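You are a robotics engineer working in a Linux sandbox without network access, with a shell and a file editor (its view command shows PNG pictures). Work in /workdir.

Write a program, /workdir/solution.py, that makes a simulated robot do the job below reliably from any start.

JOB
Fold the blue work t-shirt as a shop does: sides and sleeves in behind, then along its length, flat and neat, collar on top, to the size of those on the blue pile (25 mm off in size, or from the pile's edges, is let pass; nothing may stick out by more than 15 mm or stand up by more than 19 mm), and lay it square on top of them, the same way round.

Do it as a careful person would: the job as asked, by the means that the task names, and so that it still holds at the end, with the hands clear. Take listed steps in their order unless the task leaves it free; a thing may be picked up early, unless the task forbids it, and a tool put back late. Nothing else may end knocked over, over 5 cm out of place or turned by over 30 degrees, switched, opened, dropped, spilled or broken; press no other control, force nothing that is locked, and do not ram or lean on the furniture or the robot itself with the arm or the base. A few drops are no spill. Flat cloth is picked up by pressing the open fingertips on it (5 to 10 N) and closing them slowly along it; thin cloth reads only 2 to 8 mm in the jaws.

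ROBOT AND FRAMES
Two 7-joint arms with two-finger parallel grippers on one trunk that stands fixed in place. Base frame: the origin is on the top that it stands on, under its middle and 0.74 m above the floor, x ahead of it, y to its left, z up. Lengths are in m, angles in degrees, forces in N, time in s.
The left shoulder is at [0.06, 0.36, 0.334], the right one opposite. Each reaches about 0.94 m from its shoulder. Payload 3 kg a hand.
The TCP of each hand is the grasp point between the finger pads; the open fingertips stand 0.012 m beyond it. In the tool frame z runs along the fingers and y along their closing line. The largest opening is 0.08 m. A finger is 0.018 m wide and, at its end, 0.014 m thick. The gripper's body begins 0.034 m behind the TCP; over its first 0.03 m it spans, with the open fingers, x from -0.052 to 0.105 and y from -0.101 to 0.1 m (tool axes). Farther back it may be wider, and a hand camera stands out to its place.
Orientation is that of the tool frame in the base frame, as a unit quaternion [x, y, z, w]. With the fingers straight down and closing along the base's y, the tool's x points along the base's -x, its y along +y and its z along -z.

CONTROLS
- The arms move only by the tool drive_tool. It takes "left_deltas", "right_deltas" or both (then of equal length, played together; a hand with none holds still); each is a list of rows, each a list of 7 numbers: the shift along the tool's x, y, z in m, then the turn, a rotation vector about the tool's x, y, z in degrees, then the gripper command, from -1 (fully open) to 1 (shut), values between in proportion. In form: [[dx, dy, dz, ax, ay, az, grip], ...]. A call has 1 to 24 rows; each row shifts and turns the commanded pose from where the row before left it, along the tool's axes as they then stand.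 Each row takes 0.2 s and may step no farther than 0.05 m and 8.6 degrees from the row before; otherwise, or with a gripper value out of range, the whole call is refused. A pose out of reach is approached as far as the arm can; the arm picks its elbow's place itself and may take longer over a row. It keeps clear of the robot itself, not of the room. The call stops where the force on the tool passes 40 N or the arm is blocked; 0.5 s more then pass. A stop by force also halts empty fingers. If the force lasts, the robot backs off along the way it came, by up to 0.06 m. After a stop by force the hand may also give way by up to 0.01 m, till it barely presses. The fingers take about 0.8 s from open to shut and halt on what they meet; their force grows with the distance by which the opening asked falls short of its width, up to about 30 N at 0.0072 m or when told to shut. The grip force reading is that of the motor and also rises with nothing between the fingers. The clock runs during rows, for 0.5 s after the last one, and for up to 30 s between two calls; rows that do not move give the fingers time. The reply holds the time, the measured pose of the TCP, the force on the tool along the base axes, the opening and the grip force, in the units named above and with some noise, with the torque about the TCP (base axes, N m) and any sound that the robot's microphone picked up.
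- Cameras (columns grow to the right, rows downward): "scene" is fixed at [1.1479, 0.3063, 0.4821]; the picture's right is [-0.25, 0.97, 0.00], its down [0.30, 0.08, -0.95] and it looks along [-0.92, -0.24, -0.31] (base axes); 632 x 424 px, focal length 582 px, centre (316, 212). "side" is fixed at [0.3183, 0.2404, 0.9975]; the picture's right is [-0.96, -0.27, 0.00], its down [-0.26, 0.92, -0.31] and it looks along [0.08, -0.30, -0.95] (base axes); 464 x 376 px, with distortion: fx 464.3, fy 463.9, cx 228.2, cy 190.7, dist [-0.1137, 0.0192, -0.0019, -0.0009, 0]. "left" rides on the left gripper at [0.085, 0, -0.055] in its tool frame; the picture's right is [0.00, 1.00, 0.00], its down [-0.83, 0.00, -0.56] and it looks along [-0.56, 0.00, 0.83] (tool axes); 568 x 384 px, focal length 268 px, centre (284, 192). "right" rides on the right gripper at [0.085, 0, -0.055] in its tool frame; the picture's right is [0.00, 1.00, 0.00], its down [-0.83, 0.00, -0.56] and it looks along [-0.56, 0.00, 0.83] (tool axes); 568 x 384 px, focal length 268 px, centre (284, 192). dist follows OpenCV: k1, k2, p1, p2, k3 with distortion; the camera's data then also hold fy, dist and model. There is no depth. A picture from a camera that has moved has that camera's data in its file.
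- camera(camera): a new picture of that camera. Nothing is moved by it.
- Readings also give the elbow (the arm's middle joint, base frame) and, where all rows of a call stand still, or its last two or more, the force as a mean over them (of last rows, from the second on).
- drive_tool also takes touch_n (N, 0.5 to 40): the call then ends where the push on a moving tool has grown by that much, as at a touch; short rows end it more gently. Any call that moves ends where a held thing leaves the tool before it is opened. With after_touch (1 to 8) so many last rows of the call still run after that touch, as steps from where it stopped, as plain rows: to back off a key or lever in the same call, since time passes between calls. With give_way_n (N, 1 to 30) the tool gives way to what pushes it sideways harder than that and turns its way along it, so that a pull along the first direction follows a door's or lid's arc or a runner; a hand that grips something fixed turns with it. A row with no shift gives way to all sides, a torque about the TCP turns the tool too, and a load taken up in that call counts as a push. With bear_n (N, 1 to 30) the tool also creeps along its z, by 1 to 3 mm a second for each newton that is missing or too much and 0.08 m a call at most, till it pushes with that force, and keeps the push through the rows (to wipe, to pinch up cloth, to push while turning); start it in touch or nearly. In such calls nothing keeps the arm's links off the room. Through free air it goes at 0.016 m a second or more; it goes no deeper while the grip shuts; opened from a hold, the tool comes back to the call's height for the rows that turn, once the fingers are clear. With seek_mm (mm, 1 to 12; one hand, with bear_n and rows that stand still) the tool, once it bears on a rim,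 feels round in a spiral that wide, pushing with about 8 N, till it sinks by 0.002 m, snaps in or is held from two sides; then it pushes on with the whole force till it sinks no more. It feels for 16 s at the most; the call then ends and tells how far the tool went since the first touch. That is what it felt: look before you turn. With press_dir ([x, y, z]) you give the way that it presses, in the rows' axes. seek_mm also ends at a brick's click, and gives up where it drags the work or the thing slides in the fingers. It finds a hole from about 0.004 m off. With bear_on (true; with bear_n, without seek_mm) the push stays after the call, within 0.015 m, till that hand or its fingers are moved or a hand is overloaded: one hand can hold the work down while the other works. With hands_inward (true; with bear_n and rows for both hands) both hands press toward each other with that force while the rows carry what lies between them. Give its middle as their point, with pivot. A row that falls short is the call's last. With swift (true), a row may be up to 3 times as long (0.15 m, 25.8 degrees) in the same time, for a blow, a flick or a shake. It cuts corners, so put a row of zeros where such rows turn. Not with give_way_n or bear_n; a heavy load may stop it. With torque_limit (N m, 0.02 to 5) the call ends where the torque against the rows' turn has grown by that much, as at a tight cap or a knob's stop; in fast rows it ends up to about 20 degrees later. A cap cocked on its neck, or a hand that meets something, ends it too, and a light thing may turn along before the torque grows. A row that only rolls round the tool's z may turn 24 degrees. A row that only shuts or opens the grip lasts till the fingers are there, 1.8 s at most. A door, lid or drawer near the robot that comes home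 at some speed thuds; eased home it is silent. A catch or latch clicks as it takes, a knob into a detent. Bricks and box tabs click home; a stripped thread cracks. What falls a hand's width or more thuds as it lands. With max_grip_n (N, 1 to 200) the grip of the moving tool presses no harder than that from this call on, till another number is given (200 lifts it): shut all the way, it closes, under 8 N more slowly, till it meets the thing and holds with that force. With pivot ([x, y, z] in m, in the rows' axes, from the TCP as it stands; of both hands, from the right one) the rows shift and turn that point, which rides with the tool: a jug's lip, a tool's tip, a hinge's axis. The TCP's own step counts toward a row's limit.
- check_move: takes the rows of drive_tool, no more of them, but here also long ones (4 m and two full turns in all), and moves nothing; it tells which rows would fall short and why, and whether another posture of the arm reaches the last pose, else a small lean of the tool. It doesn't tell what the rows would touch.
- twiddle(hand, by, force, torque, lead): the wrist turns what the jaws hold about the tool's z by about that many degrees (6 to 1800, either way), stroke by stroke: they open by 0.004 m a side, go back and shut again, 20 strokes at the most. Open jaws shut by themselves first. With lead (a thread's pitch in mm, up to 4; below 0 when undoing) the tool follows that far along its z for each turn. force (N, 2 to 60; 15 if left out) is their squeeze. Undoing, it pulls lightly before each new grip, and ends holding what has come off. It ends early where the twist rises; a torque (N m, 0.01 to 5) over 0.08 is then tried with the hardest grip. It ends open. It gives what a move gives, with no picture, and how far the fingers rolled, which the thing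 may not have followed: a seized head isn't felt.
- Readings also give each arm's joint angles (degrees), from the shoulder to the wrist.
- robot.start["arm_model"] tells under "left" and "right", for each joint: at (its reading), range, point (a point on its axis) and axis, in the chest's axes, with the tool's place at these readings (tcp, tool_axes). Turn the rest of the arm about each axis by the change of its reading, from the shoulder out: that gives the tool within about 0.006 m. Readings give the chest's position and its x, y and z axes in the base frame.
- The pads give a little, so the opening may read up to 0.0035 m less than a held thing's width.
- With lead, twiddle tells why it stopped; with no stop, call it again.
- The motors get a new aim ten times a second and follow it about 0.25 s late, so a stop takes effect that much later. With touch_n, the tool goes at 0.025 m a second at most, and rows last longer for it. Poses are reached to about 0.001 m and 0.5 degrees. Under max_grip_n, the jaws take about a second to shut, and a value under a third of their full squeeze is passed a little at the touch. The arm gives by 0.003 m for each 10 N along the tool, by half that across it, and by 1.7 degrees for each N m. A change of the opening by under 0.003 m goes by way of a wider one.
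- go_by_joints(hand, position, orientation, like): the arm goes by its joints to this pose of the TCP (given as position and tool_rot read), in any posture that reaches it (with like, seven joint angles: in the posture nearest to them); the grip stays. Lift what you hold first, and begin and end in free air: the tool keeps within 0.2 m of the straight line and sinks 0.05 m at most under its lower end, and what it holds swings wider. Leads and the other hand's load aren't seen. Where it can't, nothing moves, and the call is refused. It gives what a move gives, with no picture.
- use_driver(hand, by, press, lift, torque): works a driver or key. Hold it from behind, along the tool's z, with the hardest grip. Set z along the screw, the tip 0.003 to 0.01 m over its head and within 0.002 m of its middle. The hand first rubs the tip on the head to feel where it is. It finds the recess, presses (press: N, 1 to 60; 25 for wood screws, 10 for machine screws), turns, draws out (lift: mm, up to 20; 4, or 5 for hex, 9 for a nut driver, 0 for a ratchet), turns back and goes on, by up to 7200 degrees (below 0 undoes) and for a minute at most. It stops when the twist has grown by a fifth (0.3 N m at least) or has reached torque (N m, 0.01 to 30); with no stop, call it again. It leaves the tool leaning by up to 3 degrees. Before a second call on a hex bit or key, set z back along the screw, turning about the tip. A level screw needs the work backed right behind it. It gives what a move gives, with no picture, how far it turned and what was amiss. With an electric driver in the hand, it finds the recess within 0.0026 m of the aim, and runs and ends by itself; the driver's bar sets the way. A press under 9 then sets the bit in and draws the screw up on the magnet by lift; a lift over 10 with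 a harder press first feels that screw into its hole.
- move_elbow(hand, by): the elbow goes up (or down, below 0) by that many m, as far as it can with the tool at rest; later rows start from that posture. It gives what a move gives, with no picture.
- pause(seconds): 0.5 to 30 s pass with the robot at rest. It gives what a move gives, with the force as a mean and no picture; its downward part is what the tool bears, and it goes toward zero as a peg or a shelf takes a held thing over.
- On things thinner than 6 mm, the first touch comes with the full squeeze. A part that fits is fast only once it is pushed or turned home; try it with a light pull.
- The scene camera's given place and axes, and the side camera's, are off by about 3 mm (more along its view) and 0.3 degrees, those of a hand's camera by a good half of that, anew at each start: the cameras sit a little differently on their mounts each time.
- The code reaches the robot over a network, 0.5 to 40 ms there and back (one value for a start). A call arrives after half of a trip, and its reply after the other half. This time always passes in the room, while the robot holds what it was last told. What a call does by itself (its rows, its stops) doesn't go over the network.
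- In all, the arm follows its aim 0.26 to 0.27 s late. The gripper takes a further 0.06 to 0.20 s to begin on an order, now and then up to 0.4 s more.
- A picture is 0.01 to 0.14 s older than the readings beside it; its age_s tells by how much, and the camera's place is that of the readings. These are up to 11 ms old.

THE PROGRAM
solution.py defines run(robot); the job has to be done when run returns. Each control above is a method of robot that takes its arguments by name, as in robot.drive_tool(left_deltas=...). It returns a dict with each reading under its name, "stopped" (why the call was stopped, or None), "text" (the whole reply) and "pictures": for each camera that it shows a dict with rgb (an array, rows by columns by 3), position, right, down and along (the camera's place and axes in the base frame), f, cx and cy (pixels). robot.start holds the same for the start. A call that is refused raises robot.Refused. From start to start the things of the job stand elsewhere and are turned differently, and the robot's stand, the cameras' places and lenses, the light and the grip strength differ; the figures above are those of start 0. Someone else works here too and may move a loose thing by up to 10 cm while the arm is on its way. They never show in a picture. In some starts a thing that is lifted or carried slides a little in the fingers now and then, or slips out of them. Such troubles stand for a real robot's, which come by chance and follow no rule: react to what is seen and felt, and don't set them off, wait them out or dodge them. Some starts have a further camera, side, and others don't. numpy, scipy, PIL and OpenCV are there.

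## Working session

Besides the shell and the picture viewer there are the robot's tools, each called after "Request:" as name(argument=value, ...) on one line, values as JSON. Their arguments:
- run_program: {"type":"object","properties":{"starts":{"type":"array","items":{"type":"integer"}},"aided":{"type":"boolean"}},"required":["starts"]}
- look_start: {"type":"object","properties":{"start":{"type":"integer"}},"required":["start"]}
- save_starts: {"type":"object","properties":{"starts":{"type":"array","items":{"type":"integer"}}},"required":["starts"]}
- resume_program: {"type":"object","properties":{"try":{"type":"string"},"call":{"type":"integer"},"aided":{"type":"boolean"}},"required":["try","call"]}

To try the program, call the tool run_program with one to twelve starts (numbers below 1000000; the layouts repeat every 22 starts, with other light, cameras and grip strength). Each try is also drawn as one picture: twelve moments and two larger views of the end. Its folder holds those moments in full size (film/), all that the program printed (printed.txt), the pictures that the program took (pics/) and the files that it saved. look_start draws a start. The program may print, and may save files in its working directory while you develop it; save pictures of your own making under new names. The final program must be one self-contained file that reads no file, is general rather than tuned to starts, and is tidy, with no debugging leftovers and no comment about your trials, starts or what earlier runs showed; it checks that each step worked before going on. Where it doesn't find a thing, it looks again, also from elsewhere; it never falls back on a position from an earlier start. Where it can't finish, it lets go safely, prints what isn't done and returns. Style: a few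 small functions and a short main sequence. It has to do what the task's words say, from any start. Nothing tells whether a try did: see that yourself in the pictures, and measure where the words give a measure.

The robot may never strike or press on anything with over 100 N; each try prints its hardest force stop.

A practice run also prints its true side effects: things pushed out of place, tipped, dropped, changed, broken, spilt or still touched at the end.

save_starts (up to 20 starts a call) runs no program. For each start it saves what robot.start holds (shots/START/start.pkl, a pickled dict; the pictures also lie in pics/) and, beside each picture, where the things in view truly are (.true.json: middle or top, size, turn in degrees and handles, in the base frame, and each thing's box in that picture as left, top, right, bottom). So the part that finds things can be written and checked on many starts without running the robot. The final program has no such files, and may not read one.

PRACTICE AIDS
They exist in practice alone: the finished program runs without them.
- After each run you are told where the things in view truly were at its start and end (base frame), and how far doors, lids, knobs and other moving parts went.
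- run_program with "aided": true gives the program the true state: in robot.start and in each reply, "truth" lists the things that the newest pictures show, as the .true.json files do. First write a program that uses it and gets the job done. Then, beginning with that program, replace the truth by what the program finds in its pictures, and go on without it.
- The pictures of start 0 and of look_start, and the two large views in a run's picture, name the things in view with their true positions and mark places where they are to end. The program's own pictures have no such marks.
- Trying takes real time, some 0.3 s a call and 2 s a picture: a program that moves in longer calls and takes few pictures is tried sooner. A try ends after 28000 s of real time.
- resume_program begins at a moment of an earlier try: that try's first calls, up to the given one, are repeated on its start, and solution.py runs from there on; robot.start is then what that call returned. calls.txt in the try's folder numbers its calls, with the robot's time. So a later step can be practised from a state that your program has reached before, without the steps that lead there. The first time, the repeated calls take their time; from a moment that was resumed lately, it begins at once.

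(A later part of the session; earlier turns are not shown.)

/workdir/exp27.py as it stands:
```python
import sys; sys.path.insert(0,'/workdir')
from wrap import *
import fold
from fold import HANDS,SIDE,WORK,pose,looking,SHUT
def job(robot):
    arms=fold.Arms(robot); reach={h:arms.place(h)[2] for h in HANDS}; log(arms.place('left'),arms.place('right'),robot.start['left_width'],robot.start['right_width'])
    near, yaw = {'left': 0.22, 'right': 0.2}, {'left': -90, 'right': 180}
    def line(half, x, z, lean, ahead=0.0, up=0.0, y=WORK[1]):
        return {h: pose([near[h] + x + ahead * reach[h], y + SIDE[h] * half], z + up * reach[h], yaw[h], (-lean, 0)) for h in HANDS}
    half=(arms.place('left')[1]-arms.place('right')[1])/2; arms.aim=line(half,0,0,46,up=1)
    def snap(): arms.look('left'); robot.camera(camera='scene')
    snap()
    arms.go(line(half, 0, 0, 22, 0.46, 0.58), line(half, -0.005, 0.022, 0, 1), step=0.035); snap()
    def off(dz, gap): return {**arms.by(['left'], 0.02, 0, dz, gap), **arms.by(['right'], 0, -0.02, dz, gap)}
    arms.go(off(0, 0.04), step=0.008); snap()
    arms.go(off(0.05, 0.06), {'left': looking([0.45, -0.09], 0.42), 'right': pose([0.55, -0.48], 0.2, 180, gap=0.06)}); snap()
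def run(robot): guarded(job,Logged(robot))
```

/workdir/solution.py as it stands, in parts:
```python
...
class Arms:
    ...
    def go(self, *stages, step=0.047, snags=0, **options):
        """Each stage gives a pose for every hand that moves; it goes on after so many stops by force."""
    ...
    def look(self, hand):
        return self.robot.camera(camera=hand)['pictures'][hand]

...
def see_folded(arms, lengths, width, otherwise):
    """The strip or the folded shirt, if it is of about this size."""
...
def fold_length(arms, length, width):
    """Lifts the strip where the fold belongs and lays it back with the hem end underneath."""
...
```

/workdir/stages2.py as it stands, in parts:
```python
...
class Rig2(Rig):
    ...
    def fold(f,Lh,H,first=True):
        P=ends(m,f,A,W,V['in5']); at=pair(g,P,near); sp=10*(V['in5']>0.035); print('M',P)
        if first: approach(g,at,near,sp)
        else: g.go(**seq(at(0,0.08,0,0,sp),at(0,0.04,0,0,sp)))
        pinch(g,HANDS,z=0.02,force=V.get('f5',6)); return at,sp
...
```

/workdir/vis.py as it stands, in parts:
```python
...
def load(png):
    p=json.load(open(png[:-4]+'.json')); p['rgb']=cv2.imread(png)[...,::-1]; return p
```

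```bash
cd /workdir && python - <<'E'
s=open('exp27.py').read()
a=s.index("    snap()\n    arms.go(line(half, 0, 0, 22"); b=s.index("    def off(")
s=s[:a]+'''    def low(l,r,*a): return {'left':line(half,0,0,l,*a)['left'],'right':line(half,0,0,r,*a)['right']}
    arms.go(low(46,22,0.46,0.58),low(46,10,0.74,0.28),low(30,4,0.9,0.17), line(half, -0.005, 0.022, 0, 1), step=0.035); arms.look('left')
'''+s[b:]
s=s.replace("step=0.008); snap()","step=0.008)").replace("gap=0.06)}); snap()","gap=0.06)}); arms.look('left')")
open('exp28.py','w').write(s)
E
cp exp28.py solution.py
```

```text
(no output)
```

Request:
resume_program(try="037_start585086", call=30)

```text
start 585086: the program ran to its end; ended at 70 s after 5 calls; force stops 0; side effects: none; picture: runs/039_start585086/film.png
truly, at the start (base frame, m): blue work t-shirt middle [0.363, 0.077, 0.016], its own corners (two of the hem, then the upper outer ends) [[0.437, -0.176, 0.002], [0.339, 0.266, 0.002], [0.38, 0.271, 0.029], [0.291, -0.112, 0.001]], the middle of its top edge [0.161, 0.142, 0.002], 45% lying open; folded work t-shirt middle [0.257, 0.614, 0.029], turned 102.0 degrees; folded work t-shirt middle [0.244, 0.6, 0.009], turned 99.0 degrees
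truly, at the end (base frame, m): blue work t-shirt middle [0.371, -0.184, 0.007], its own corners (two of the hem, then the upper outer ends) [[0.472, 0.173, 0.005], [0.357, 0.164, 0.002], [0.458, -0.371, 0.001], [0.304, -0.348, 0.006]], the middle of its top edge [0.358, -0.479, 0.002], 48% lying open
```

```bash
cd /workdir && cp final_037.py solution.py; d=$(ls -dt runs/* | head -1); echo $d; cat $d/log.txt; python ms.py 39 all 2 800
```

```text
runs/039_start585086
[0.221 0.144 0.256] [ 0.201 -0.466  0.27 ] 0.0051 0.0023
[1 67s 64.9]   l[0.471,0.143,0.024] F[0,-2,2] w5.0 q[29,25,-1,142,2,13,-64] r[0.467,-0.467,0.024] F[-1,3,2] w2.3 q[-10,22,-3,150,5,8,-198]
  pic 0 left 
[3 91s 66.5]   l[0.491,0.141,0.025] F w39.8 q[28,26,-1,138,2,16,-65] r[0.466,-0.488,0.023] F w40.5 q[-21,22,2,149,-4,9,-194]
[4 106s 70.2]   l[0.45,-0.092,0.423] F w79.8 q[40,25,2,70,22,110,44] r[0.549,-0.48,0.2] F w60.5 q[-26,4,12,136,-1,40,-193]
  pic 1 left 
```

View /workdir/pics/s.png

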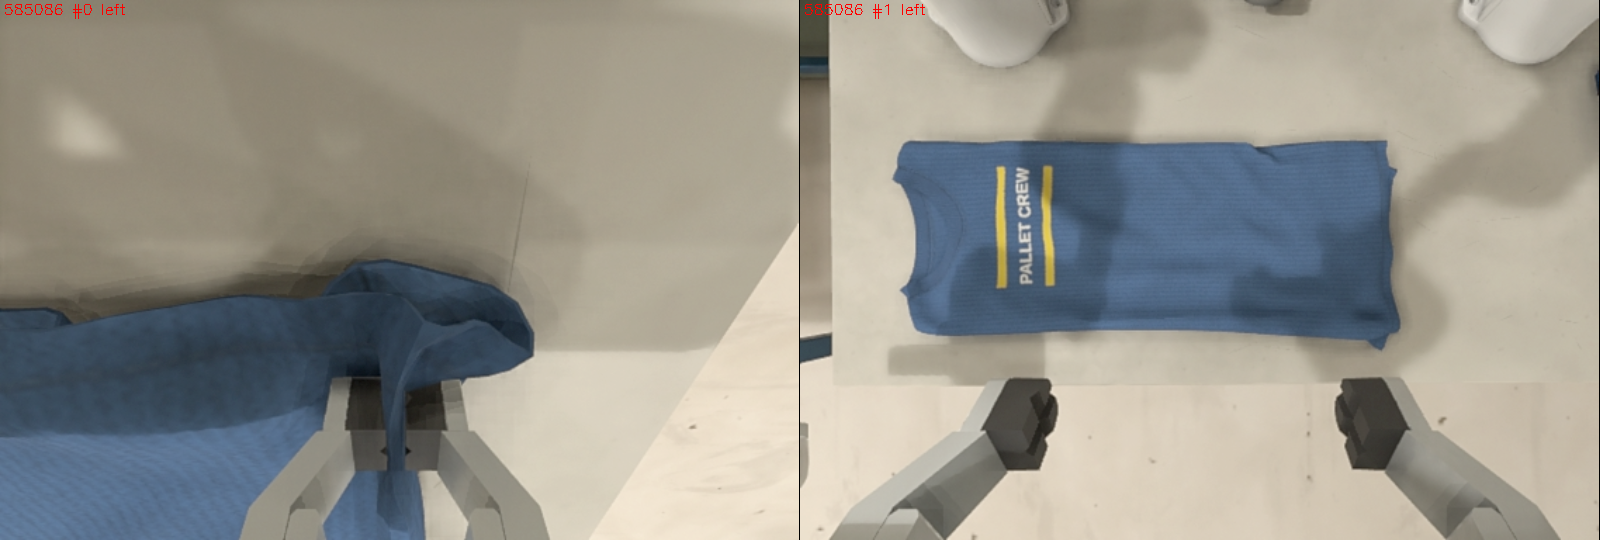

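```bash
cd /workdir && python - <<'E'
s=open('exp28.py').read()
s=s.replace("low(46,22,0.46,0.58),low(46,10,0.74,0.28),low(30,4,0.9,0.17),","low(55,22,0.42,0.58),low(55,12,0.62,0.31),low(38,7,0.78,0.21),low(15,2,0.95,0.11),")
s=s.replace("def job(robot):\n","def job(robot):\n    import pickle; robot.start=dict(robot.start); robot.start.setdefault('arm_model',pickle.load(open('/workdir/shots/0/start.pkl','rb'))['arm_model'])\n")
s=s.replace("gap=0.06)}); arms.look('left')","gap=0.06)})\n    fold.fold_length(arms,0.376,0.286); fold.see_folded(arms,(0.3,0.45),0.286,'x')")
open('exp29.py','w').write(s)
E
cp exp29.py solution.py
```

```text
(no output)
```

Request:
resume_program(try="037_start585086", call=30)

```text
start 585086: the program ran to its end; ended at 102 s after 16 calls; force stops 0; side effects: none; picture: runs/040_start585086/film.png
truly, at the start (base frame, m): blue work t-shirt middle [0.363, 0.077, 0.016], its own corners (two of the hem, then the upper outer ends) [[0.437, -0.176, 0.002], [0.339, 0.266, 0.002], [0.38, 0.271, 0.029], [0.291, -0.112, 0.001]], the middle of its top edge [0.161, 0.142, 0.002], 45% lying open; folded work t-shirt middle [0.257, 0.614, 0.029], turned 102.0 degrees; folded work t-shirt middle [0.244, 0.6, 0.009], turned 99.0 degrees
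truly, at the end (base frame, m): blue work t-shirt middle [0.372, -0.178, 0.016], its own corners (two of the hem, then the upper outer ends) [[0.445, -0.135, 0.002], [0.366, -0.169, 0.002], [0.461, -0.263, 0.001], [0.308, -0.248, 0.009]], the middle of its top edge [0.37, -0.374, 0.002], 27% lying open
```

```bash
cd /workdir && cp final_037.py solution.py; d=$(ls -dt runs/* | head -1); echo $d; cat $d/log.txt | head; python ms.py 40 all 3 700
```

```text
runs/040_start585086
[0.221 0.144 0.256] [ 0.201 -0.466  0.27 ] 0.0051 0.0023
[1 46s 64.9]   l[0.471,0.143,0.024] F[0,-2,4] w5.0 q[30,25,-1,142,3,14,-65] r[0.466,-0.465,0.023] F[-1,3,2] w2.4 q[-12,22,-2,150,4,8,-197]
  pic 0 left 
[3 76s 66.5]   l[0.491,0.141,0.024] F w39.9 q[29,26,-2,138,3,15,-66] r[0.468,-0.488,0.024] F w40.9 q[-21,22,2,149,-7,9,-193]
[4 96s 70.9]   l[0.45,-0.091,0.422] F w79.9 q[40,25,1,71,23,110,44] r[0.551,-0.481,0.201] F w60.2 q[-23,4,10,135,-1,40,-193]
  pic 1 left fold_length:570
    box [ 0.372 -0.163] 91.021 0.669 0.262
[6 103s 75.5] fold_length:573 J l[0.271,-0.123,0.15] F w79.9 q[63,12,3,134,3,32,-117]
[7 109s 78.5] fold_length:574  l[0.27,-0.123,0.04] F w59.9 q[64,28,2,131,2,20,-116] r[0.47,-0.123,0.039] F w60.2 q[4,27,22,134,-10,32,-146]
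[8 124s 79.7] fold_length:575  l[0.27,-0.124,0.02] F w60.0 q[64,31,2,130,2,18,-116] r[0.469,-0.122,0.02] F w60.4 q[5,30,21,133,-11,30,-145]
```

View /workdir/pics/s.png

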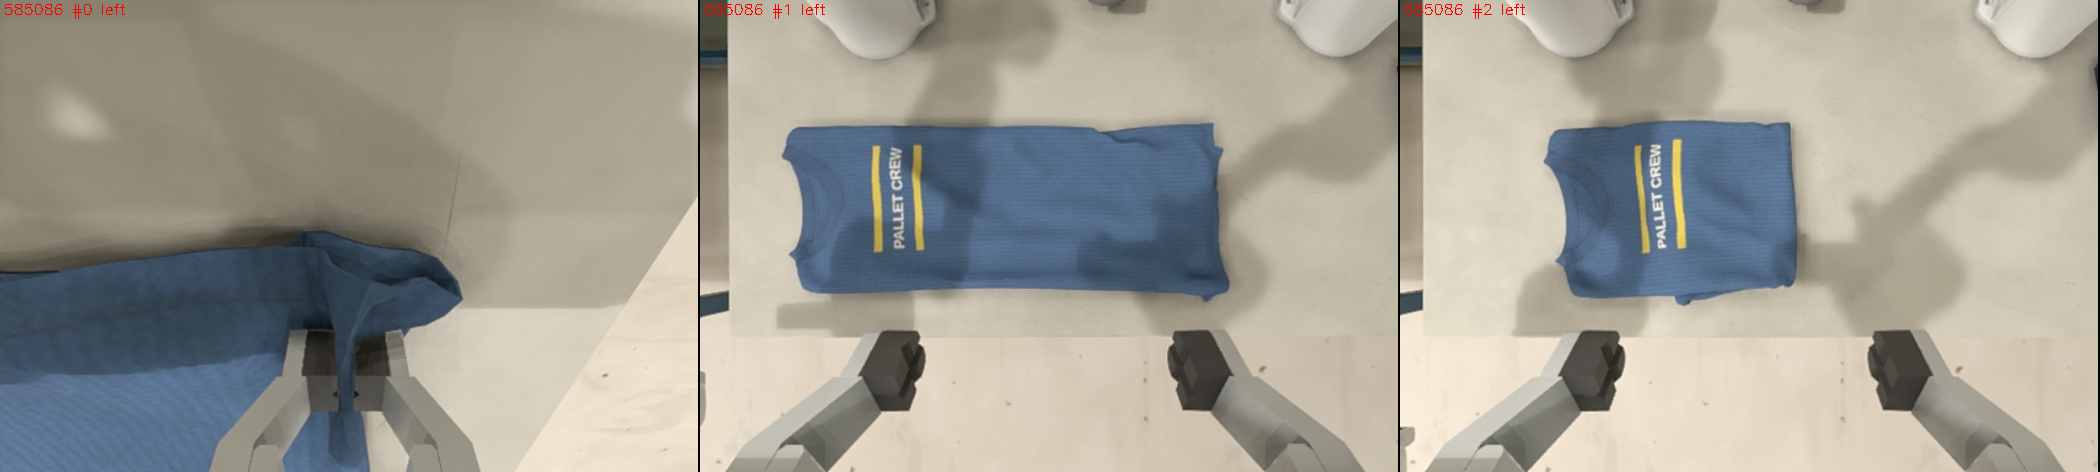

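```bash
cd /workdir && cmp final_037.py solution.py && echo same && wc solution.py && ls runs | tail -8 && ls *.py
```

```text
same
  678  4184 33256 solution.py
037_start585086
037_start649520
037_start673765
037_start827687
037_start853720
038_start585086
039_start585086
040_start585086
an32.py
cal.py
cal2.py
conf.py
crop.py
exp10.py
exp12.py
exp13.py
exp14.py
exp15.py
exp16.py
exp17.py
exp18.py
exp19.py
exp20.py
exp21.py
exp22.py
exp23.py
exp24.py
exp25.py
exp26.py
exp27.py
exp28.py
exp29.py
fin.py
final_037.py
fitk.py
flap.py
fold.py
fold_026.py
fold_028.py
fold_029.py
fold_030.py
fold_031.py
fold_032.py
fold_033.py
fold_034.py
fold_035.py
fold_036.py
hemstat.py
hm.py
home.py
idx.py
judge.py
kin.py
kmock.py
legs.py
lib.py
mock.py
ms.py
opt1.py
pick.py
reg.py
see.py
sheet.py
sheet0.py
solution.py
stages.py
stages2.py
stages3.py
t.py
tv.py
vis.py
wrap.py
```

```bash
cd /workdir && sed -n 1,420p solution.py
```

```text
"""Folds the blue t-shirt as a shop does and lays it on the blue pile.

The shirt is hung from its shoulders, then from the line between one shoulder and the hem, and laid down with both
sides underneath. The strip is lifted where the cross fold belongs and laid back over its own hem end. The pile
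stands beyond the right arm's reach, so it is slid up to the shirt, and back to its place with the shirt on top.
"""
import re
from collections import namedtuple
from contextlib import suppress

import cv2
import numpy as np
from scipy import ndimage as ndi
from scipy.spatial.transform import Rotation as Rot

HANDS = ('left', 'right')
SIDE = {'left': 1, 'right': -1}
BASE = {'left': np.array([0.06, 0.36]), 'right': np.array([0.06, -0.36])}
DOWN = Rot.from_quat([0, 1, 0, 0])
OPEN, SHUT = 0.08, 0.0
CELL, CORNER, GRID = 0.002, np.array([-0.25, -0.7]), (500, 950)  # the map of the bench
PILE_TOP = 0.039
PUSH_HEIGHT = 0.0176  # the fingertips clear the bench and meet the lowest shirt of the pile
PILE_SKEW = 3  # the top shirt of the pile lies turned against the lowest, which the fingers square up
WORK = np.array([0.36, -0.16])  # where both hands reach the whole strip
REACH = 0.775  # from an arm's foot, with the fingers on the bench and the elbow still bent
TOLERANCE = 0.025

Box = namedtuple('Box', 'centre heading length width mask')


class Trouble(Exception):
    """A step did not work."""


def require(condition, otherwise):
    if not condition:
        raise Trouble(otherwise)


# ---------------------------------------------------------------- poses and motion

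def unit(heading):
    return np.array([np.cos(np.radians(heading)), np.sin(np.radians(heading))])


def axes(heading):
    """Rows: along the heading, and to its left."""
    return np.array([unit(heading), unit(heading + 90)])


def bearing(v):
    return np.degrees(np.arctan2(v[1], v[0]))


def pose(xy, z, yaw, swing=(0, 0), gap=SHUT):
    """Place, yaw (the camera is on the side opposite to it), swing of the fingertips toward x and y, jaw gap."""
    return np.array([xy[0], xy[1], z, yaw, swing[0], swing[1], gap], float)


def shifted(p, dx=0.0, dy=0.0, dz=0.0, gap=None):
    return np.r_[p[:3] + [dx, dy, dz], p[3:6], p[6] if gap is None else gap]


def looking(xy, z, yaw=0, gap=OPEN):
    """The pose in which the hand's camera looks straight down."""
    return pose(xy, z, yaw, -34 * unit(yaw), gap)


def rotation(p):
    swing = np.stack([p[..., 5], -p[..., 4], 0 * p[..., 3]], -1)
    yaw = p[..., 3:4] * [0, 0, 1]
    return Rot.from_rotvec(swing, degrees=True) * Rot.from_rotvec(yaw, degrees=True) * DOWN


def grip(gap):
    return float(np.clip(1 - 2 * gap / OPEN, -1, 1))


def sample(ways, step):
    """Cuts the hands' ways (equally many poses each) into rows that start and end gently."""
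    count = len(next(iter(ways.values())))

    def at(way, t):
        poses = np.stack([np.interp(t, range(count), column) for column in way.T], 1)
        poses[:, 6] = way[np.ceil(t - 1e-9).astype(int), 6]
        return poses

    fine = np.linspace(0, count - 1, 12 * count)
    cost = np.full(len(fine) - 1, 1e-5)
    for way in ways.values():
        poses = at(way, fine)
        turns = rotation(poses)
        cost = np.maximum(cost, np.linalg.norm(np.diff(poses[:, :3], axis=0), axis=1) / step)
        cost = np.maximum(cost, np.degrees((turns[:-1].inv() * turns[1:]).magnitude()) / 8.2)
    total = np.r_[0, np.cumsum(cost)]
    shares = np.cumsum([0.6] + [1] * int(np.ceil(total[-1] - 1.45)) + [0.6, 0.25])
    t = np.interp(shares / shares[-1] * total[-1], total, fine)
    return {hand: at(way, t) for hand, way in ways.items()}


def posture(model, chest, hand, p, shoulder=None):
    """Joint angles for a pose, with the upper arm untwisted or else with this angle of the first joint."""
    azimuth = bearing(p[:2] - BASE[hand])
    first = -SIDE[hand] * azimuth if shoulder is None else shoulder
    angles = np.array([first, 0, -SIDE[hand] * azimuth - first, 130, 0, 50, SIDE[hand] * (p[3] - azimuth)])
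    free = np.arange(7) != (2 if shoulder is None else 0)
    for _ in range(30):
        turn, shift, joints = Rot.identity(), chest, []
        for point, axis, angle in zip(model['point'], model['axis'], np.radians(angles - model['at'])):
            joints.append((turn.apply(point) + shift, turn.apply(axis)))
            turn = turn * Rot.from_rotvec(angle * np.array(axis))
            shift = joints[-1][0] - turn.apply(point)
        tcp, tool = turn.apply(model['tcp']) + shift, turn * Rot.from_matrix(np.transpose(model['tool_axes']))
        jacobian = np.array([np.r_[np.cross(axis, tcp - point), axis] for point, axis in joints]).T * free
        error = np.r_[p[:3] - tcp, (rotation(p) * tool.inv()).as_rotvec()]
        change = np.degrees(jacobian.T @ np.linalg.solve(jacobian @ jacobian.T + 1e-4 * np.eye(6), error))
        angles += change * 15 / max(15, abs(change).max())
        if abs(change).max() < 0.2:
            break
    return np.clip(angles, *np.transpose(model['range']))


class Arms:
    """Moves the hands through poses given in the base frame."""

    def __init__(self, robot):
        self.robot, self.state = robot, robot.start
        self.aim = {h: pose(self.place(h), self.place(h)[2], 0, gap=OPEN) for h in HANDS}

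    def place(self, hand):
        return np.array(self.state[hand + '_position'])

    def now(self, hand):
        return np.r_[self.place(hand), self.aim[hand][3:]]

    def by(self, hands, dx=0.0, dy=0.0, dz=0.0, gap=None):
        return {h: shifted(self.now(h), dx, dy, dz, gap) for h in hands}

    def rows(self, hand, poses):
        """Rows start from the commanded pose, which is the last aim unless the hand was held off it."""
        place, turn, aim = self.place(hand), Rot.from_quat(self.state[hand + '_tool_rot']), self.aim[hand]
        if np.linalg.norm(place - aim[:3]) < 0.003 and (turn.inv() * rotation(aim)).magnitude() < 0.02:
            place, turn = aim[:3], rotation(aim)
        turns = Rot.from_quat(np.vstack([turn.as_quat(), rotation(poses).as_quat()]))
        shifts = turns[:-1].inv().apply(np.diff(np.vstack([place, poses[:, :3]]), axis=0))
        angles = (turns[:-1].inv() * turns[1:]).as_rotvec(degrees=True)
        for part, most in ((shifts, 0.0499), (angles, 8.59)):
            part *= most / np.maximum(most, np.linalg.norm(part, axis=1, keepdims=True))
        return np.c_[shifts, angles, [grip(g) for g in poses[:, 6]]].tolist()

    def follow(self, paths, **options):
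        """Drives up to the end or to the first row that is stopped or falls short; gives the poses left over."""
        count = len(next(iter(paths.values())))
        for part in np.array_split(np.arange(count), -(-count // 24)):
            rows = {h + '_deltas': self.rows(h, path[part]) for h, path in paths.items()}
            self.state = self.robot.drive_tool(**rows, **options)
            early = re.search(r'(?:stopped in|out of reach[^\n]*?) row (\d+)', self.state['text'])
            last = part[int(early.group(1)) - 1 if early else -1]
            self.aim.update({h: path[last] for h, path in paths.items()})
            if early or self.state['stopped']:
                break
        return {h: path[last + 1:] for h, path in paths.items() if last + 1 < count}

    def go(self, *stages, step=0.047, snags=0, **options):
        """Each stage gives a pose for every hand that moves; it goes on after so many stops by force."""
        ways = {h: np.array([stage[h] for stage in stages]) for h in stages[0]}
        for _ in range(10):
            paths = sample({h: np.vstack([self.now(h), way]) for h, way in ways.items()}, step)
            ways = self.follow(paths, **options)
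            stopped = self.state['stopped'] or ''
            if 'as much as was asked' in stopped:
                return
            snags -= bool(stopped)
            require(not stopped or ('force' in stopped and snags >= 0), stopped)
            if not ways:
                return
        raise Trouble('a pose is out of reach')

    def one(self, hand, *poses, **options):
        self.go(*({hand: p} for p in poses), **options)

    def swing_to(self, hand, p, shoulder=None):
        """Goes by the joints into a posture in which the elbow stays clear of the wall, or else straight."""
        like = posture(self.robot.start['arm_model'][hand], np.array(self.state['chest position']), hand, p, shoulder)
        try:
            self.state = self.robot.go_by_joints(hand=hand, position=p[:3].tolist(),
                                                 orientation=rotation(p).as_quat().tolist(), like=like.tolist())
            self.aim[hand] = shifted(p, gap=self.aim[hand][6])
        except self.robot.Refused:
            self.one(hand, p)

    def jaws(self, hands, gaps, **options):
        rows = [[0, 0, 0, 0, 0, 0, grip(g)] for g in gaps]
        self.state = self.robot.drive_tool(**{h + '_deltas': rows for h in hands}, **options)
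        self.aim.update({h: shifted(self.aim[h], gap=gaps[-1]) for h in hands})

    def pinch(self, hands, z):
        """Presses the open fingertips on the cloth and closes them along it; gives the thinnest reading."""
        self.go({h: shifted(self.now(h), dz=z - self.place(h)[2]) for h in hands}, step=0.015)
        self.jaws(hands, [self.aim[hands[0]][6]] * 3 + [SHUT], bear_n=6)
        return min(self.state[h + '_width'] for h in hands)

    def look(self, hand):
        return self.robot.camera(camera=hand)['pictures'][hand]

    def park(self, hand):
        self.swing_to(hand, pose([0.52, 0.44 * SIDE[hand]], 0.25, -30 * SIDE[hand], gap=OPEN))

    def withdraw(self):
        """Sets down whatever is held, opens the hands and takes them aside."""
        shut = [h for h in HANDS if self.aim[h][6] == SHUT]
        if shut:
            self.go({h: shifted(self.now(h), dz=min(0, 0.08 - self.place(h)[2])) for h in shut})
            self.jaws(shut, [0.05])
        self.go({h: shifted(self.now(h), dz=max(0, 0.16 - self.place(h)[2])) for h in HANDS})
        for hand in sorted(HANDS, key=lambda h: -self.place(h)[0]):
            self.park(hand)


# ---------------------------------------------------------------- seeing

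def cells(points):
    return np.moveaxis((np.asarray(points) - CORNER) / CELL, -1, 0)


def onto_bench(picture, image, z):
    """Map of the bench from an image of the picture's size, taken to lie in the plane at height z."""
    frame = np.array([picture[k] for k in ('right', 'down', 'along')])
    to_camera = np.c_[CELL * frame[:, 1], CELL * frame[:, 0], frame @ (np.r_[CORNER, z] - picture['position'])]
    lens = np.array([[picture['f'], 0, picture['cx'] - 0.5], [0, picture['f'], picture['cy'] - 0.5], [0, 0, 1]])
    return cv2.warpPerspective(image, lens @ to_camera, GRID[::-1], flags=cv2.INTER_LINEAR | cv2.WARP_INVERSE_MAP)


def blue_at(picture, z):
    rgb = cv2.GaussianBlur(picture['rgb'].astype('f4'), (0, 0), 0.7)
    return onto_bench(picture, (rgb[..., 2] - rgb[..., 0]) / (rgb[..., 2] + rgb[..., 0] + 12), z) > 0.13


def middle(mask):
    return np.argwhere(mask).mean(0) * CELL + CORNER


def patches(picture, around, *heights):
    """Shirt-sized blue patches, the nearest first; they fill all these heights, which cuts off side faces."""
    masks = [ndi.binary_fill_holes(ndi.binary_closing(blue_at(picture, z))) for z in heights]
    labels, _ = ndi.label(ndi.binary_opening(np.all(masks, axis=0), iterations=2))
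    found = [labels == k for k, size in enumerate(np.bincount(labels.ravel())) if k and size * CELL ** 2 > 0.03]
    return sorted(found, key=lambda mask: np.linalg.norm(middle(mask) - around))


def search(arms, hand, views, around, heights, accept, otherwise):
    """Looks from one view after the other for a patch that accept makes something of."""
    for view in views:
        if np.abs(arms.now(hand) - view)[:6].max() > 0.01:
            arms.swing_to(hand, view)
        for mask in patches(arms.look(hand), around, *heights):
            found = accept(mask)
            if found is not None:
                return found
    raise Trouble(otherwise)


def confirm(arms, hand, mask, z, radius):
    """Looks once more just before a touch, since a thing may be moved while the arm is on its way."""
    picture = arms.look(hand)
    clear = np.zeros(picture['rgb'].shape[:2], 'f4')
    clear[:int(0.62 * len(clear))] = 1
    near = np.linalg.norm(np.indices(GRID).T - cells(arms.place(hand)[:2]), axis=-1).T * CELL < radius
    watched = near & (onto_bench(picture, clear, z) > 0.9) & ~ndi.binary_erosion(mask, iterations=14)
    changed = watched & (blue_at(picture, z) != mask)
    require(not ndi.binary_erosion(changed, iterations=5).any(), 'things do not lie where they were seen')


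def outline(mask):
    points = max(cv2.findContours(mask.astype('u1'), cv2.RETR_EXTERNAL, cv2.CHAIN_APPROX_NONE)[0], key=len)
    return ndi.gaussian_filter1d(points[:, 0, ::-1] * CELL + CORNER, 1, axis=0, mode='wrap')


def edge(mask, point, direction, reach=0.06):
    """The first cloth point on a line through the point, coming along the direction."""
    line = point + np.arange(-reach, reach, 0.0005)[:, None] * direction
    inside = ndi.map_coordinates(mask.astype('f4'), cells(line), order=1) > 0.5
    require(inside.any(), 'the cloth has no edge where it should')
    return line[inside.argmax()]


def box(mask, heading=None):
    """Rectangle from the collar tips to the far end; without a heading to go by, the emptier end is the collar."""
    points = outline(mask)
    chords = (np.roll(points, 12, axis=0) - points) @ [1, 1j]
    options = np.angle((chords ** 4).sum(), deg=True) / 4 + np.array([-90, 0, 90, 180])
    if heading is None:
        heading = max(options, key=lambda a: middle(mask) @ unit(a) - (points @ unit(a)).min())
    heading += min((options - heading + 180) % 360 - 180, key=abs)
    along, across = (points @ axes(heading).T).T
    ends = np.array([np.percentile(along, [0.3, 98]), np.percentile(across, [5, 95])])
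    return Box(ends.mean(1) @ axes(heading), heading, *np.diff(ends).ravel(), mask)


def sides(shirt, down):
    """The shirt's left and right edge, this far down from its collar tips."""
    along, across = axes(shirt.heading)
    return [edge(shirt.mask, shirt.centre + (down - shirt.length / 2) * along, -s * across, 0.22) for s in (1, -1)]


def find_collar(mask):
    """Fits the line of collar and shoulders: the point between the collar tips and the heading to the hem."""
    distance = (ndi.distance_transform_edt(~mask) - ndi.distance_transform_edt(mask)) * CELL
    across = np.linspace(-0.19, 0.19, 51)
    drop = np.interp(abs(across), [0, 0.03, 0.055, 0.076, 0.092, 0.2125], [0.022, 0.02, 0.013, 0, 0.013, 0.063])
    line = np.c_[drop, across]

    def fit(origins, heading):
        points = origins[:, None] + np.r_[line, line[::5] + [0.04, 0]] @ axes(heading)
        off = ndi.map_coordinates(distance, cells(points), order=1, cval=1)
        misfit = np.minimum(abs(off[:, :51]), 0.015).mean(1) + 0.02 * (off[:, 51:] > 0).mean(1)
        return misfit.min(), heading, *origins[misfit.argmin()]

    rim = outline(mask)[::3]
    _, heading, *origin = min(fit(rim - 0.022 * unit(a), a) for a in range(-180, 180, 4))
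    around = origin + np.mgrid[-8:9, -8:9].reshape(2, -1).T * 0.001
    misfit, heading, *origin = min(fit(around, a) for a in heading + np.arange(-4, 4.1, 0.5))
    return (mask, np.array(origin), heading) if misfit < 0.0045 and middle(mask)[1] < 0.45 else None


def see_work(arms, height, accept, otherwise):
    """What accept makes of the shirt at the work place, as the left hand sees it."""
    views = [looking([0.45, -0.09], 0.42), looking([0.55, -0.05], 0.46)]
    return search(arms, 'left', views, WORK, [height], lambda m: accept(m) if middle(m)[1] < 0.05 else None, otherwise)


def see_folded(arms, lengths, width, otherwise):
    """The strip or the folded shirt, if it is of about this size."""
    def accept(mask):
        shirt = box(mask, 90)
        fits = lengths[0] < shirt.length < lengths[1] and abs(shirt.width - width) < 0.05
        return shirt if fits and abs(shirt.heading - 90) < 20 else None

    return see_work(arms, 0.01, accept, otherwise)


# ---------------------------------------------------------------- the pile

def within(xy, least, most):
    """The nearest place that is neither too near the left arm's foot nor too far from it."""
    out = xy - BASE['left']
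    return BASE['left'] + unit(bearing(out)) * np.clip(np.linalg.norm(out), least, most)


def hover(p):
    """The left hand's pose raised, and moved out to where the arm need not fold up tight."""
    return np.r_[within(p[:2], 0.335, REACH), 0.15, p[3:]]


def halfway(home, radius):
    """Place and heading at which the pile is half turned on an arc of at least this radius, clear of the arm's foot."""
    chord = unit(55) - unit(home.heading)
    return home.centre + max(radius, (0.8 - home.centre[1]) / chord[1]) * chord, 55


class Pile:
    """The blue pile, which the left hand slides over the bench."""

    def __init__(self, arms):
        self.arms, self.home, self.expected = arms, None, (BASE['left'] + [0.2, 0.3], None)
        self.see()
        self.length, self.width = self.box.length + 0.02, self.box.width + 0.008

    def see(self):
        around, heading = self.expected

        def accept(mask):
            pile = box(mask, heading)
            return pile if pile.centre[1] > 0.08 and 0.3 < pile.length < 0.44 and 0.23 < pile.width < 0.36 else None

        views = [looking([np.clip(x + 0.13, 0.32, 0.52), min(y, 0.72)], 0.48)
                 for x, y in (around, (0.2, 0.72), (0.38, 0.55), (0.38, 0.25))]
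        self.box = search(self.arms, 'left', views, around, [0.01, PILE_TOP - 0.01], accept, 'the pile is not found')
        self.expected = self.box[:2]

    def way(self, side, centre, heading):
        """Poses of two fingertips that steer the pile along one arc; side is their way as seen from its heading."""
        pile = self.box
        turn = np.radians(heading - pile.heading) or 1e-6
        chord = (centre - pile.centre) @ [1, 1j]
        skew = np.angle(chord / np.exp(1j * (np.radians(pile.heading + side) + turn / 2)))
        excess = skew - np.clip(skew, -0.45, 0.45)
        chord, skew = chord * np.exp(-1j * excess) * max(np.cos(excess), 0.05), skew - excess
        depth, breadth = np.array([self.length, self.width])[::-1 if side % 180 else 1] / 2
        bend = 2 * np.sin(turn / 2) / abs(chord)
        offset = np.clip(-0.024 * bend / np.cos(skew) - depth * np.tan(skew), 0.06 - breadth, breadth - 0.06)
        way = []
        for t, back in [(0, 0.05)] + [(t, 0.013 - 0.008 * t) for t in np.linspace(0, 1, 13)] + [(1, 0.045)]:
            moved = chord * np.expm1(1j * turn * t) / np.expm1(1j * turn)
            ahead = pile.heading + side + np.degrees(turn) * t
            tips = pile.centre + [moved.real, moved.imag] + np.array([-depth - back, offset]) @ axes(ahead)
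            lean = 0 if abs(side) == 180 else np.interp(np.linalg.norm(tips - BASE['left']), [0.67, 0.77], [14, 4])
            way.append(pose(within(tips, 0, REACH), PUSH_HEIGHT, ahead - 180, lean * unit(ahead), OPEN))
        way = np.array(way)
        way[:, 3] -= 360 * np.round((way[7, 3] - bearing(way[7, :2] - BASE['left']) + 45) / 360)
        distance = np.linalg.norm(way[:, :2] - BASE['left'], axis=1)
        require(distance.min() > 0.23 and distance[1] < REACH - 0.005, 'the arm does not get behind the pile')
        return way

    def push(self, side, centre, heading):
        """Pushes the lowest shirt, with the hand leaning back so that it clears what lies on top."""
        arms, way = self.arms, self.way(side, centre, heading)
        arms.swing_to('left', hover(way[0]))
        if self.home is None:
            confirm(arms, 'left', self.box.mask, 0.03, 0.3)
        arms.one('left', shifted(way[0], dz=0.035), way[0], step=0.03)
        self.home, self.expected = self.home or self.box, (centre, (heading + self.box.heading) / 2)
        arms.one('left', *way[1:], step=0.008, snags=6)
        arms.one('left', shifted(arms.now('left'), dz=0.05), hover(arms.now('left')))
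        self.see()
        require(np.linalg.norm(self.box.centre - centre) < 0.1 and abs(self.box.heading - heading) < 16,
                'the pile does not follow the push')

    def fetch(self, centre):
```

```bash
cd /workdir && sed -n 420,680p solution.py
```

```text
    def fetch(self, centre):
        """Turns the pile so that its collar points to the right, and brings it to this place."""
        self.see()
        if self.box.heading < 40:
            self.push(90, *halfway(self.home or self.box, 0.2))
        if self.box.heading < 75:
            (x, y), ahead = self.box.centre, max(0.375 - self.box.centre[0], 0.1)
            self.push(-90, np.array([x + ahead, y - ahead * (0.6 if y > 0.83 else 0.3)]), 90)
        self.push(180, centre, 90 - PILE_SKEW)
        require(np.linalg.norm(self.box.centre - centre) < 0.035, 'the pile does not come up to the shirt')

    def put_back(self):
        """Pushes the pile past the arm's foot and turns it back to where it stood."""
        home = self.home
        room = np.linalg.norm(outline(home.mask) - BASE['left'], axis=1).min()
        goal = home.centre + np.clip(0.14 - room, 0, 0.025) * unit(home.heading + 90)  # the shirt stays off the foot
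        centre, heading = halfway(home, 0.22)
        ahead = max(0.39 - centre[0], 0.14)
        self.see()
        if self.box.heading > 72 and self.box.centre[1] < 0.62:
            self.push(0, centre + [ahead, -0.315 * ahead], 90)
        if self.box.heading > 72:
            self.push(90, centre, heading)
        if self.box.heading > home.heading + 16:
            # On this arc the pile drifts toward its collar end, and the longer the turn, the more it overturns.
            self.push(-90, goal + 0.019 * unit(home.heading), home.heading + 0.2 * (7 - home.heading))
        for _ in range(2):
            miss = goal - self.box.centre
            if np.linalg.norm(miss) > TOLERANCE:
                self.push(90 * round((bearing(miss) - self.box.heading) / 90), goal, self.box.heading)
        require(np.linalg.norm(home.centre - self.box.centre) < 0.04, 'the pile is not back in its place')


# ---------------------------------------------------------------- folding

def slide_out(arms):
    """Finds the collar, and slides the heap away from the left arm's foot till both shoulders can be reached."""
    views = [looking([0.40, 0.05], 0.42), looking([0.46, 0.14], 0.46), looking([0.44, -0.15], 0.48)]
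    arms.park('left')
    for _ in range(3):
        mask, origin, heading = search(arms, 'right', views, [0.33, 0.05], [0.004], find_collar, 'no collar is found')
        slides = np.arange(0, 0.6, 0.005)
        shoulder = origin + np.array([0.045, 0.135]) @ axes(heading) + slides[:, None] * unit(heading)
        room = np.linalg.norm(shoulder - BASE['left'], axis=1)
        if room[0] > 0.30:
            return mask, origin, heading

        def over(z):
            return {'left': pose(origin + [0.215, 0.11] @ axes(heading), z, heading + 45),
                    'right': pose(origin + [0.16, -0.19] @ axes(heading), z, heading + 70)}

        arms.go(over(0.14), over(0.032))
        for hand in HANDS:
            arms.go(arms.by([hand], dz=-0.022), step=0.005, touch_n=2)
        arms.go(arms.by(HANDS, *slides[np.argmax(room > 0.325)] * unit(heading)), step=0.018, bear_n=3)
        arms.go(arms.by(HANDS, dz=0.08), {'left': pose([0.55, 0.34], 0.16, heading + 45, gap=0.05), 'right': views[0]})
    raise Trouble('the shoulders stay out of reach')


def spread(arms):
    """Hangs the shirt from its shoulders and lays its lower half out; the right hand keeps its shoulder."""
    mask, origin, heading = slide_out(arms)
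    spots = {h: edge(mask, origin + [0.033, s] @ axes(heading), unit(heading)) + 0.012 * unit(heading)
             for h, s in (('left', 0.15), ('right', -0.125))}
    half = np.linalg.norm(spots['left'] - spots['right']) / 2

    def over(dx, z):
        return {h: pose(spots[h] + [dx, 0], z, heading - 90 * SIDE[h], gap=0.05) for h in HANDS}

    def both(centre, z, a, left=0, right=0):
        return {h: pose(centre + SIDE[h] * half * unit(a + 90), z, a - 90 * SIDE[h], lean * unit(a))
                for h, lean in (('left', left), ('right', right))}

    arms.swing_to('left', over(0.04, 0.13)['left'], shoulder=55)
    arms.go(over(0.03, 0.1), over(0.01, 0.06))
    for hand in HANDS:
        confirm(arms, hand, mask, 0.004, 0.06)
    arms.go(over(0, 0.035))
    require(arms.pinch(HANDS, 0.0165) > 0.0015, 'the shoulders are not in the fingers')
    top = np.array([0.32, 0.05])
    arms.go(both((spots['left'] + spots['right']) / 2 + [0.05, -0.03], 0.1, heading),
            both([0.42, 0.04], 0.4, 20, 0, 10), both(top, 0.69, 100, 0, 40))
    arms.jaws(HANDS, [SHUT] * 2)
    arms.go(both(top - 0.07 * unit(100), 0.6, 100, -10, 35), both(top - 0.31 * unit(100), 0.34, 100, -25, 5))
    arms.jaws(['left'], [0.05])
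    arms.go({**arms.by(['left'], -0.01, 0.04, 0.09), **arms.by(['right'], 0.02, -0.03, -0.02)},
            {'left': looking([0.47, 0.12], 0.40), 'right': pose([0.53, -0.36], 0.22, 180)})


def find_hem(mask):
    """The place on the hem straight below the held shoulder, if the hem lies spread."""
    rim = outline(mask)
    near, far = (rim[np.argmax(rim @ unit(a))] for a in (140, 55))
    span = np.linalg.norm(far - near)
    if 0.28 < span < 0.52 and near[1] < 0.25:
        return edge(mask, far + (near - far) / span * max(span / 2 - 0.11, 0.078), -unit(100), 0.1)


def take_hem(arms):
    """The left hand pinches both layers of the hem into a ridge that runs toward the held shoulder."""
    views = [looking([0.47, 0.12], 0.40), looking([0.45, 0.2], 0.46)]
    hem = search(arms, 'left', views, WORK, [0.004], find_hem, 'the hem does not lie spread')
    for inset, gap in ((0.028, 0.06), (0.04, OPEN), (0.052, OPEN)):
        arms.one('left', *(pose(hem - inset * unit(100), z, -80, gap=gap) for z in (0.09, 0.035)))
        if arms.pinch(['left'], 0.0165) > 0.0037:
            return
        arms.jaws(['left'], [OPEN])
    raise Trouble('the hem is not in the fingers')


def fold_sides(arms, width):
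    """Lifts the shirt by the line from shoulder to hem and lays it down with both sides underneath."""
    reach = {'left': width - 0.027, 'right': width - 0.012}  # the cloth spreads again once it is let go
    near, yaw = {'left': 0.22, 'right': 0.2}, {'left': -90, 'right': 180}

    def line(half, x, z, lean, ahead=0.0, up=0.0, y=WORK[1]):
        return {h: pose([near[h] + x + ahead * reach[h], y + SIDE[h] * half], z + up * reach[h], yaw[h], (-lean, 0))
                for h in HANDS}

    left, right = arms.place('left'), arms.place('right')
    half = min(0.28, np.linalg.norm(left - right) / 2)
    arms.go(line(half, 0.29, 0.22, 0, y=(left[1] + right[1]) / 2), line(0.28, 0.28, 0.54, 5))
    arms.go(line(0.35, 0.28, 0.54, 5), step=0.005, touch_n=2.2)
    half = (arms.place('left')[1] - arms.place('right')[1]) / 2
    arms.go(line(half, 0.15, 0.15, 25, up=1), line(half, 0, 0, 46, up=1), step=0.04)
    arms.go(line(half, 0, 0, 22, 0.46, 0.58), line(half, -0.005, 0.022, 0, 1), step=0.035)

    def off(dz, gap):
        return {**arms.by(['left'], 0.02, 0, dz, gap), **arms.by(['right'], 0, -0.02, dz, gap)}

    arms.go(off(0, 0.04), step=0.008)
    arms.go(off(0.05, 0.06), {'left': looking([0.45, -0.09], 0.42), 'right': pose([0.55, -0.48], 0.2, 180, gap=0.06)})


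def pair(spots, z, shift=(0, 0), gap=SHUT):
    """Both hands across the shirt; they lean where the inner one reaches past the other arm."""
    inner, outer = sorted(HANDS, key=lambda h: spots[h][0])
    past = np.clip((SIDE[outer] * (spots[inner][1] + shift[1]) - 0.08) / 0.22, 0, 1)
    swing = {inner: (-8 * past, SIDE[outer] * past * max(8, 100 * z)), outer: (-10 - 10 * past, 0)}
    return {h: pose(spots[h] + shift, z, -180 * SIDE[h], swing[h], gap) for h in HANDS}


def let_go(arms):
    """Opens both hands away from the cross fold, so that the pinched cloth falls flat."""
    arms.go(arms.by(HANDS, dy=0.018, gap=0.036), step=0.008)
    arms.go(arms.by(HANDS, dy=0.012, dz=0.02), arms.by(HANDS, dy=0.012, dz=0.06), step=0.025)


def fold_length(arms, length, width):
    """Lifts the strip where the fold belongs and lays it back with the hem end underneath."""
    strip = see_folded(arms, (1.5 * length, 1.94 * length), width, 'the sides are not folded in')
    along, across = axes(strip.heading)
    spots = {h: side - SIDE[h] * 0.025 * across for h, side in zip(HANDS, sides(strip, length))}
    arms.swing_to('left', pair(spots, 0.15)['left'])
    arms.go(*(pair(spots, z, gap=0.06) for z in (0.15, 0.09, 0.04)))
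    require(arms.pinch(HANDS, 0.02) > 0.003, 'the strip is not in the fingers')
    y = (spots['left'][1] + spots['right'][1]) / 2
    back, end = max(-0.21, -0.33 - y), -0.045 - y
    arms.go(pair(spots, 0.23, back * along), step=0.04)
    arms.go(pair(spots, 0.23, (end - 0.18) * along), pair(spots, 0.035, end * along), step=0.035)
    let_go(arms)
    arms.go({'left': pose([0.27, 0], 0.2, -180, gap=OPEN), 'right': pose([0.6, -0.22], 0.17, 180, gap=OPEN)},
            {'left': pose([0.36, 0.02], 0.25, -150, gap=OPEN), 'right': pose([0.62, -0.5], 0.18, 180, gap=OPEN)})


def see_packet(arms, pile):
    return see_folded(arms, (pile.length - 0.05, pile.length + 0.06), pile.width, 'the shirt is not folded to size')


def pat_down(arms, spots):
    """Pats the shirt on the pile flat where the fingers have gathered it."""
    for dx in (0, 0.03, -0.028):
        above, on = (pair(spots, PILE_TOP + dz, (dx, 0.015)) for dz in (0.068, 0.025))
        arms.go(above)
        arms.go(on, step=0.015)
        arms.jaws(HANDS, [SHUT] * 3, bear_n=5)
        arms.go(above, step=0.025)
    arms.go(pair(spots, 0.135, (0, 0.015)))


def lay_on_pile(arms, pile):
    """Takes the cross fold by its corners and draws the shirt onto the pile that lies ahead of it."""
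    packet = see_packet(arms, pile)
    along, across = axes(packet.heading)
    spots = {h: edge(packet.mask, side + 0.05 * along + SIDE[h] * 0.03 * across, -along) - 0.025 * along
             for h, side in zip(HANDS[::-1], sides(packet, packet.length - 0.05))}
    goals = {}
    for hand in HANDS:
        gathered = 0.02 - 0.004 * SIDE[hand] + (packet.length - pile.length) / 4
        offset = axes(packet.heading) @ (spots[hand] - packet.centre) - [gathered, 0]
        goals[hand] = pile.box.centre + offset @ axes(pile.box.heading)

    def at(share, z, gap=SHUT):
        return pair({h: spots[h] + share * (goals[h] - spots[h]) for h in HANDS}, z, gap=gap)

    arms.swing_to('left', shifted(at(0, 0.15)['left'], 0.1, 0.08))
    arms.swing_to('right', at(0, 0.15)['right'])
    arms.go(at(0, 0.15, OPEN), at(0, 0.05, OPEN))
    require(arms.pinch(HANDS, 0.025) > 0.004, 'the fold is not in the fingers')
    arms.go(at(0.02, 0.07), at(0.15, 0.16), at(0.78, 0.16), at(1, PILE_TOP + 0.033), step=0.03)
    let_go(arms)
    pat_down(arms, goals)
    arms.go({'left': pose([0.6, 0.45], 0.2, -180, gap=OPEN), 'right': pose([0.28, 0.2], 0.2, 180, gap=OPEN)},
            {'left': pose([0.6, 0.55], 0.25, -150, gap=OPEN), 'right': looking([0.28, 0.14], 0.4, 180)})
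    arms.park('right')


def check_stack(arms, pile):
    """All cloth that is seen from both of two places must lie within the pile's edges."""
    cloth = np.ones(GRID, bool)
    for y in (0.15, 0.25):
        arms.swing_to('left', looking([0.55, y], 0.42))
        cloth &= sum(patches(arms.look('left'), WORK, PILE_TOP + 0.013)) > 0
    require(cloth.any(), 'the shirt is not seen on the pile')
    reach = abs((np.argwhere(cloth) * CELL + CORNER - pile.box.centre) @ axes(pile.box.heading).T).max(0)
    require((reach - [pile.length / 2, pile.width / 2] < TOLERANCE).all(), 'the shirt is not square on the pile')


# ---------------------------------------------------------------- the job

def retry(arms, step, *args):
    """Runs a step that begins by looking, up to three times."""
    for tries_left in (2, 1, 0):
        try:
            return step(*args)
        except Trouble:
            if not tries_left:
                raise
            arms.withdraw()


def fold_and_stack(arms, pile):
    retry(arms, spread, arms)
    take_hem(arms)
    fold_sides(arms, pile.width)
    retry(arms, fold_length, arms, pile.length, pile.width)
    packet = see_packet(arms, pile)
    retry(arms, pile.fetch, packet.centre + [0, (packet.length + pile.length) / 2 + 0.04])
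    retry(arms, lay_on_pile, arms, pile)
    check_stack(arms, pile)


def attempt(arms, otherwise, step, *args):
    """Gives what the step gives; where it fails, lets go and says what is not done."""
    try:
        return step(*args)
    except (Trouble, arms.robot.Refused) as why:
        print(f'{otherwise}: {why}')
        with suppress(Trouble, arms.robot.Refused):
            arms.withdraw()


def run(robot):
    arms = Arms(robot)
    pile = attempt(arms, 'The shirt is not folded', Pile, arms)
    if pile:
        attempt(arms, 'The shirt is not neatly on the pile', fold_and_stack, arms, pile)
        if pile.home:
            attempt(arms, 'The pile is not put back', retry, arms, pile.put_back)
```

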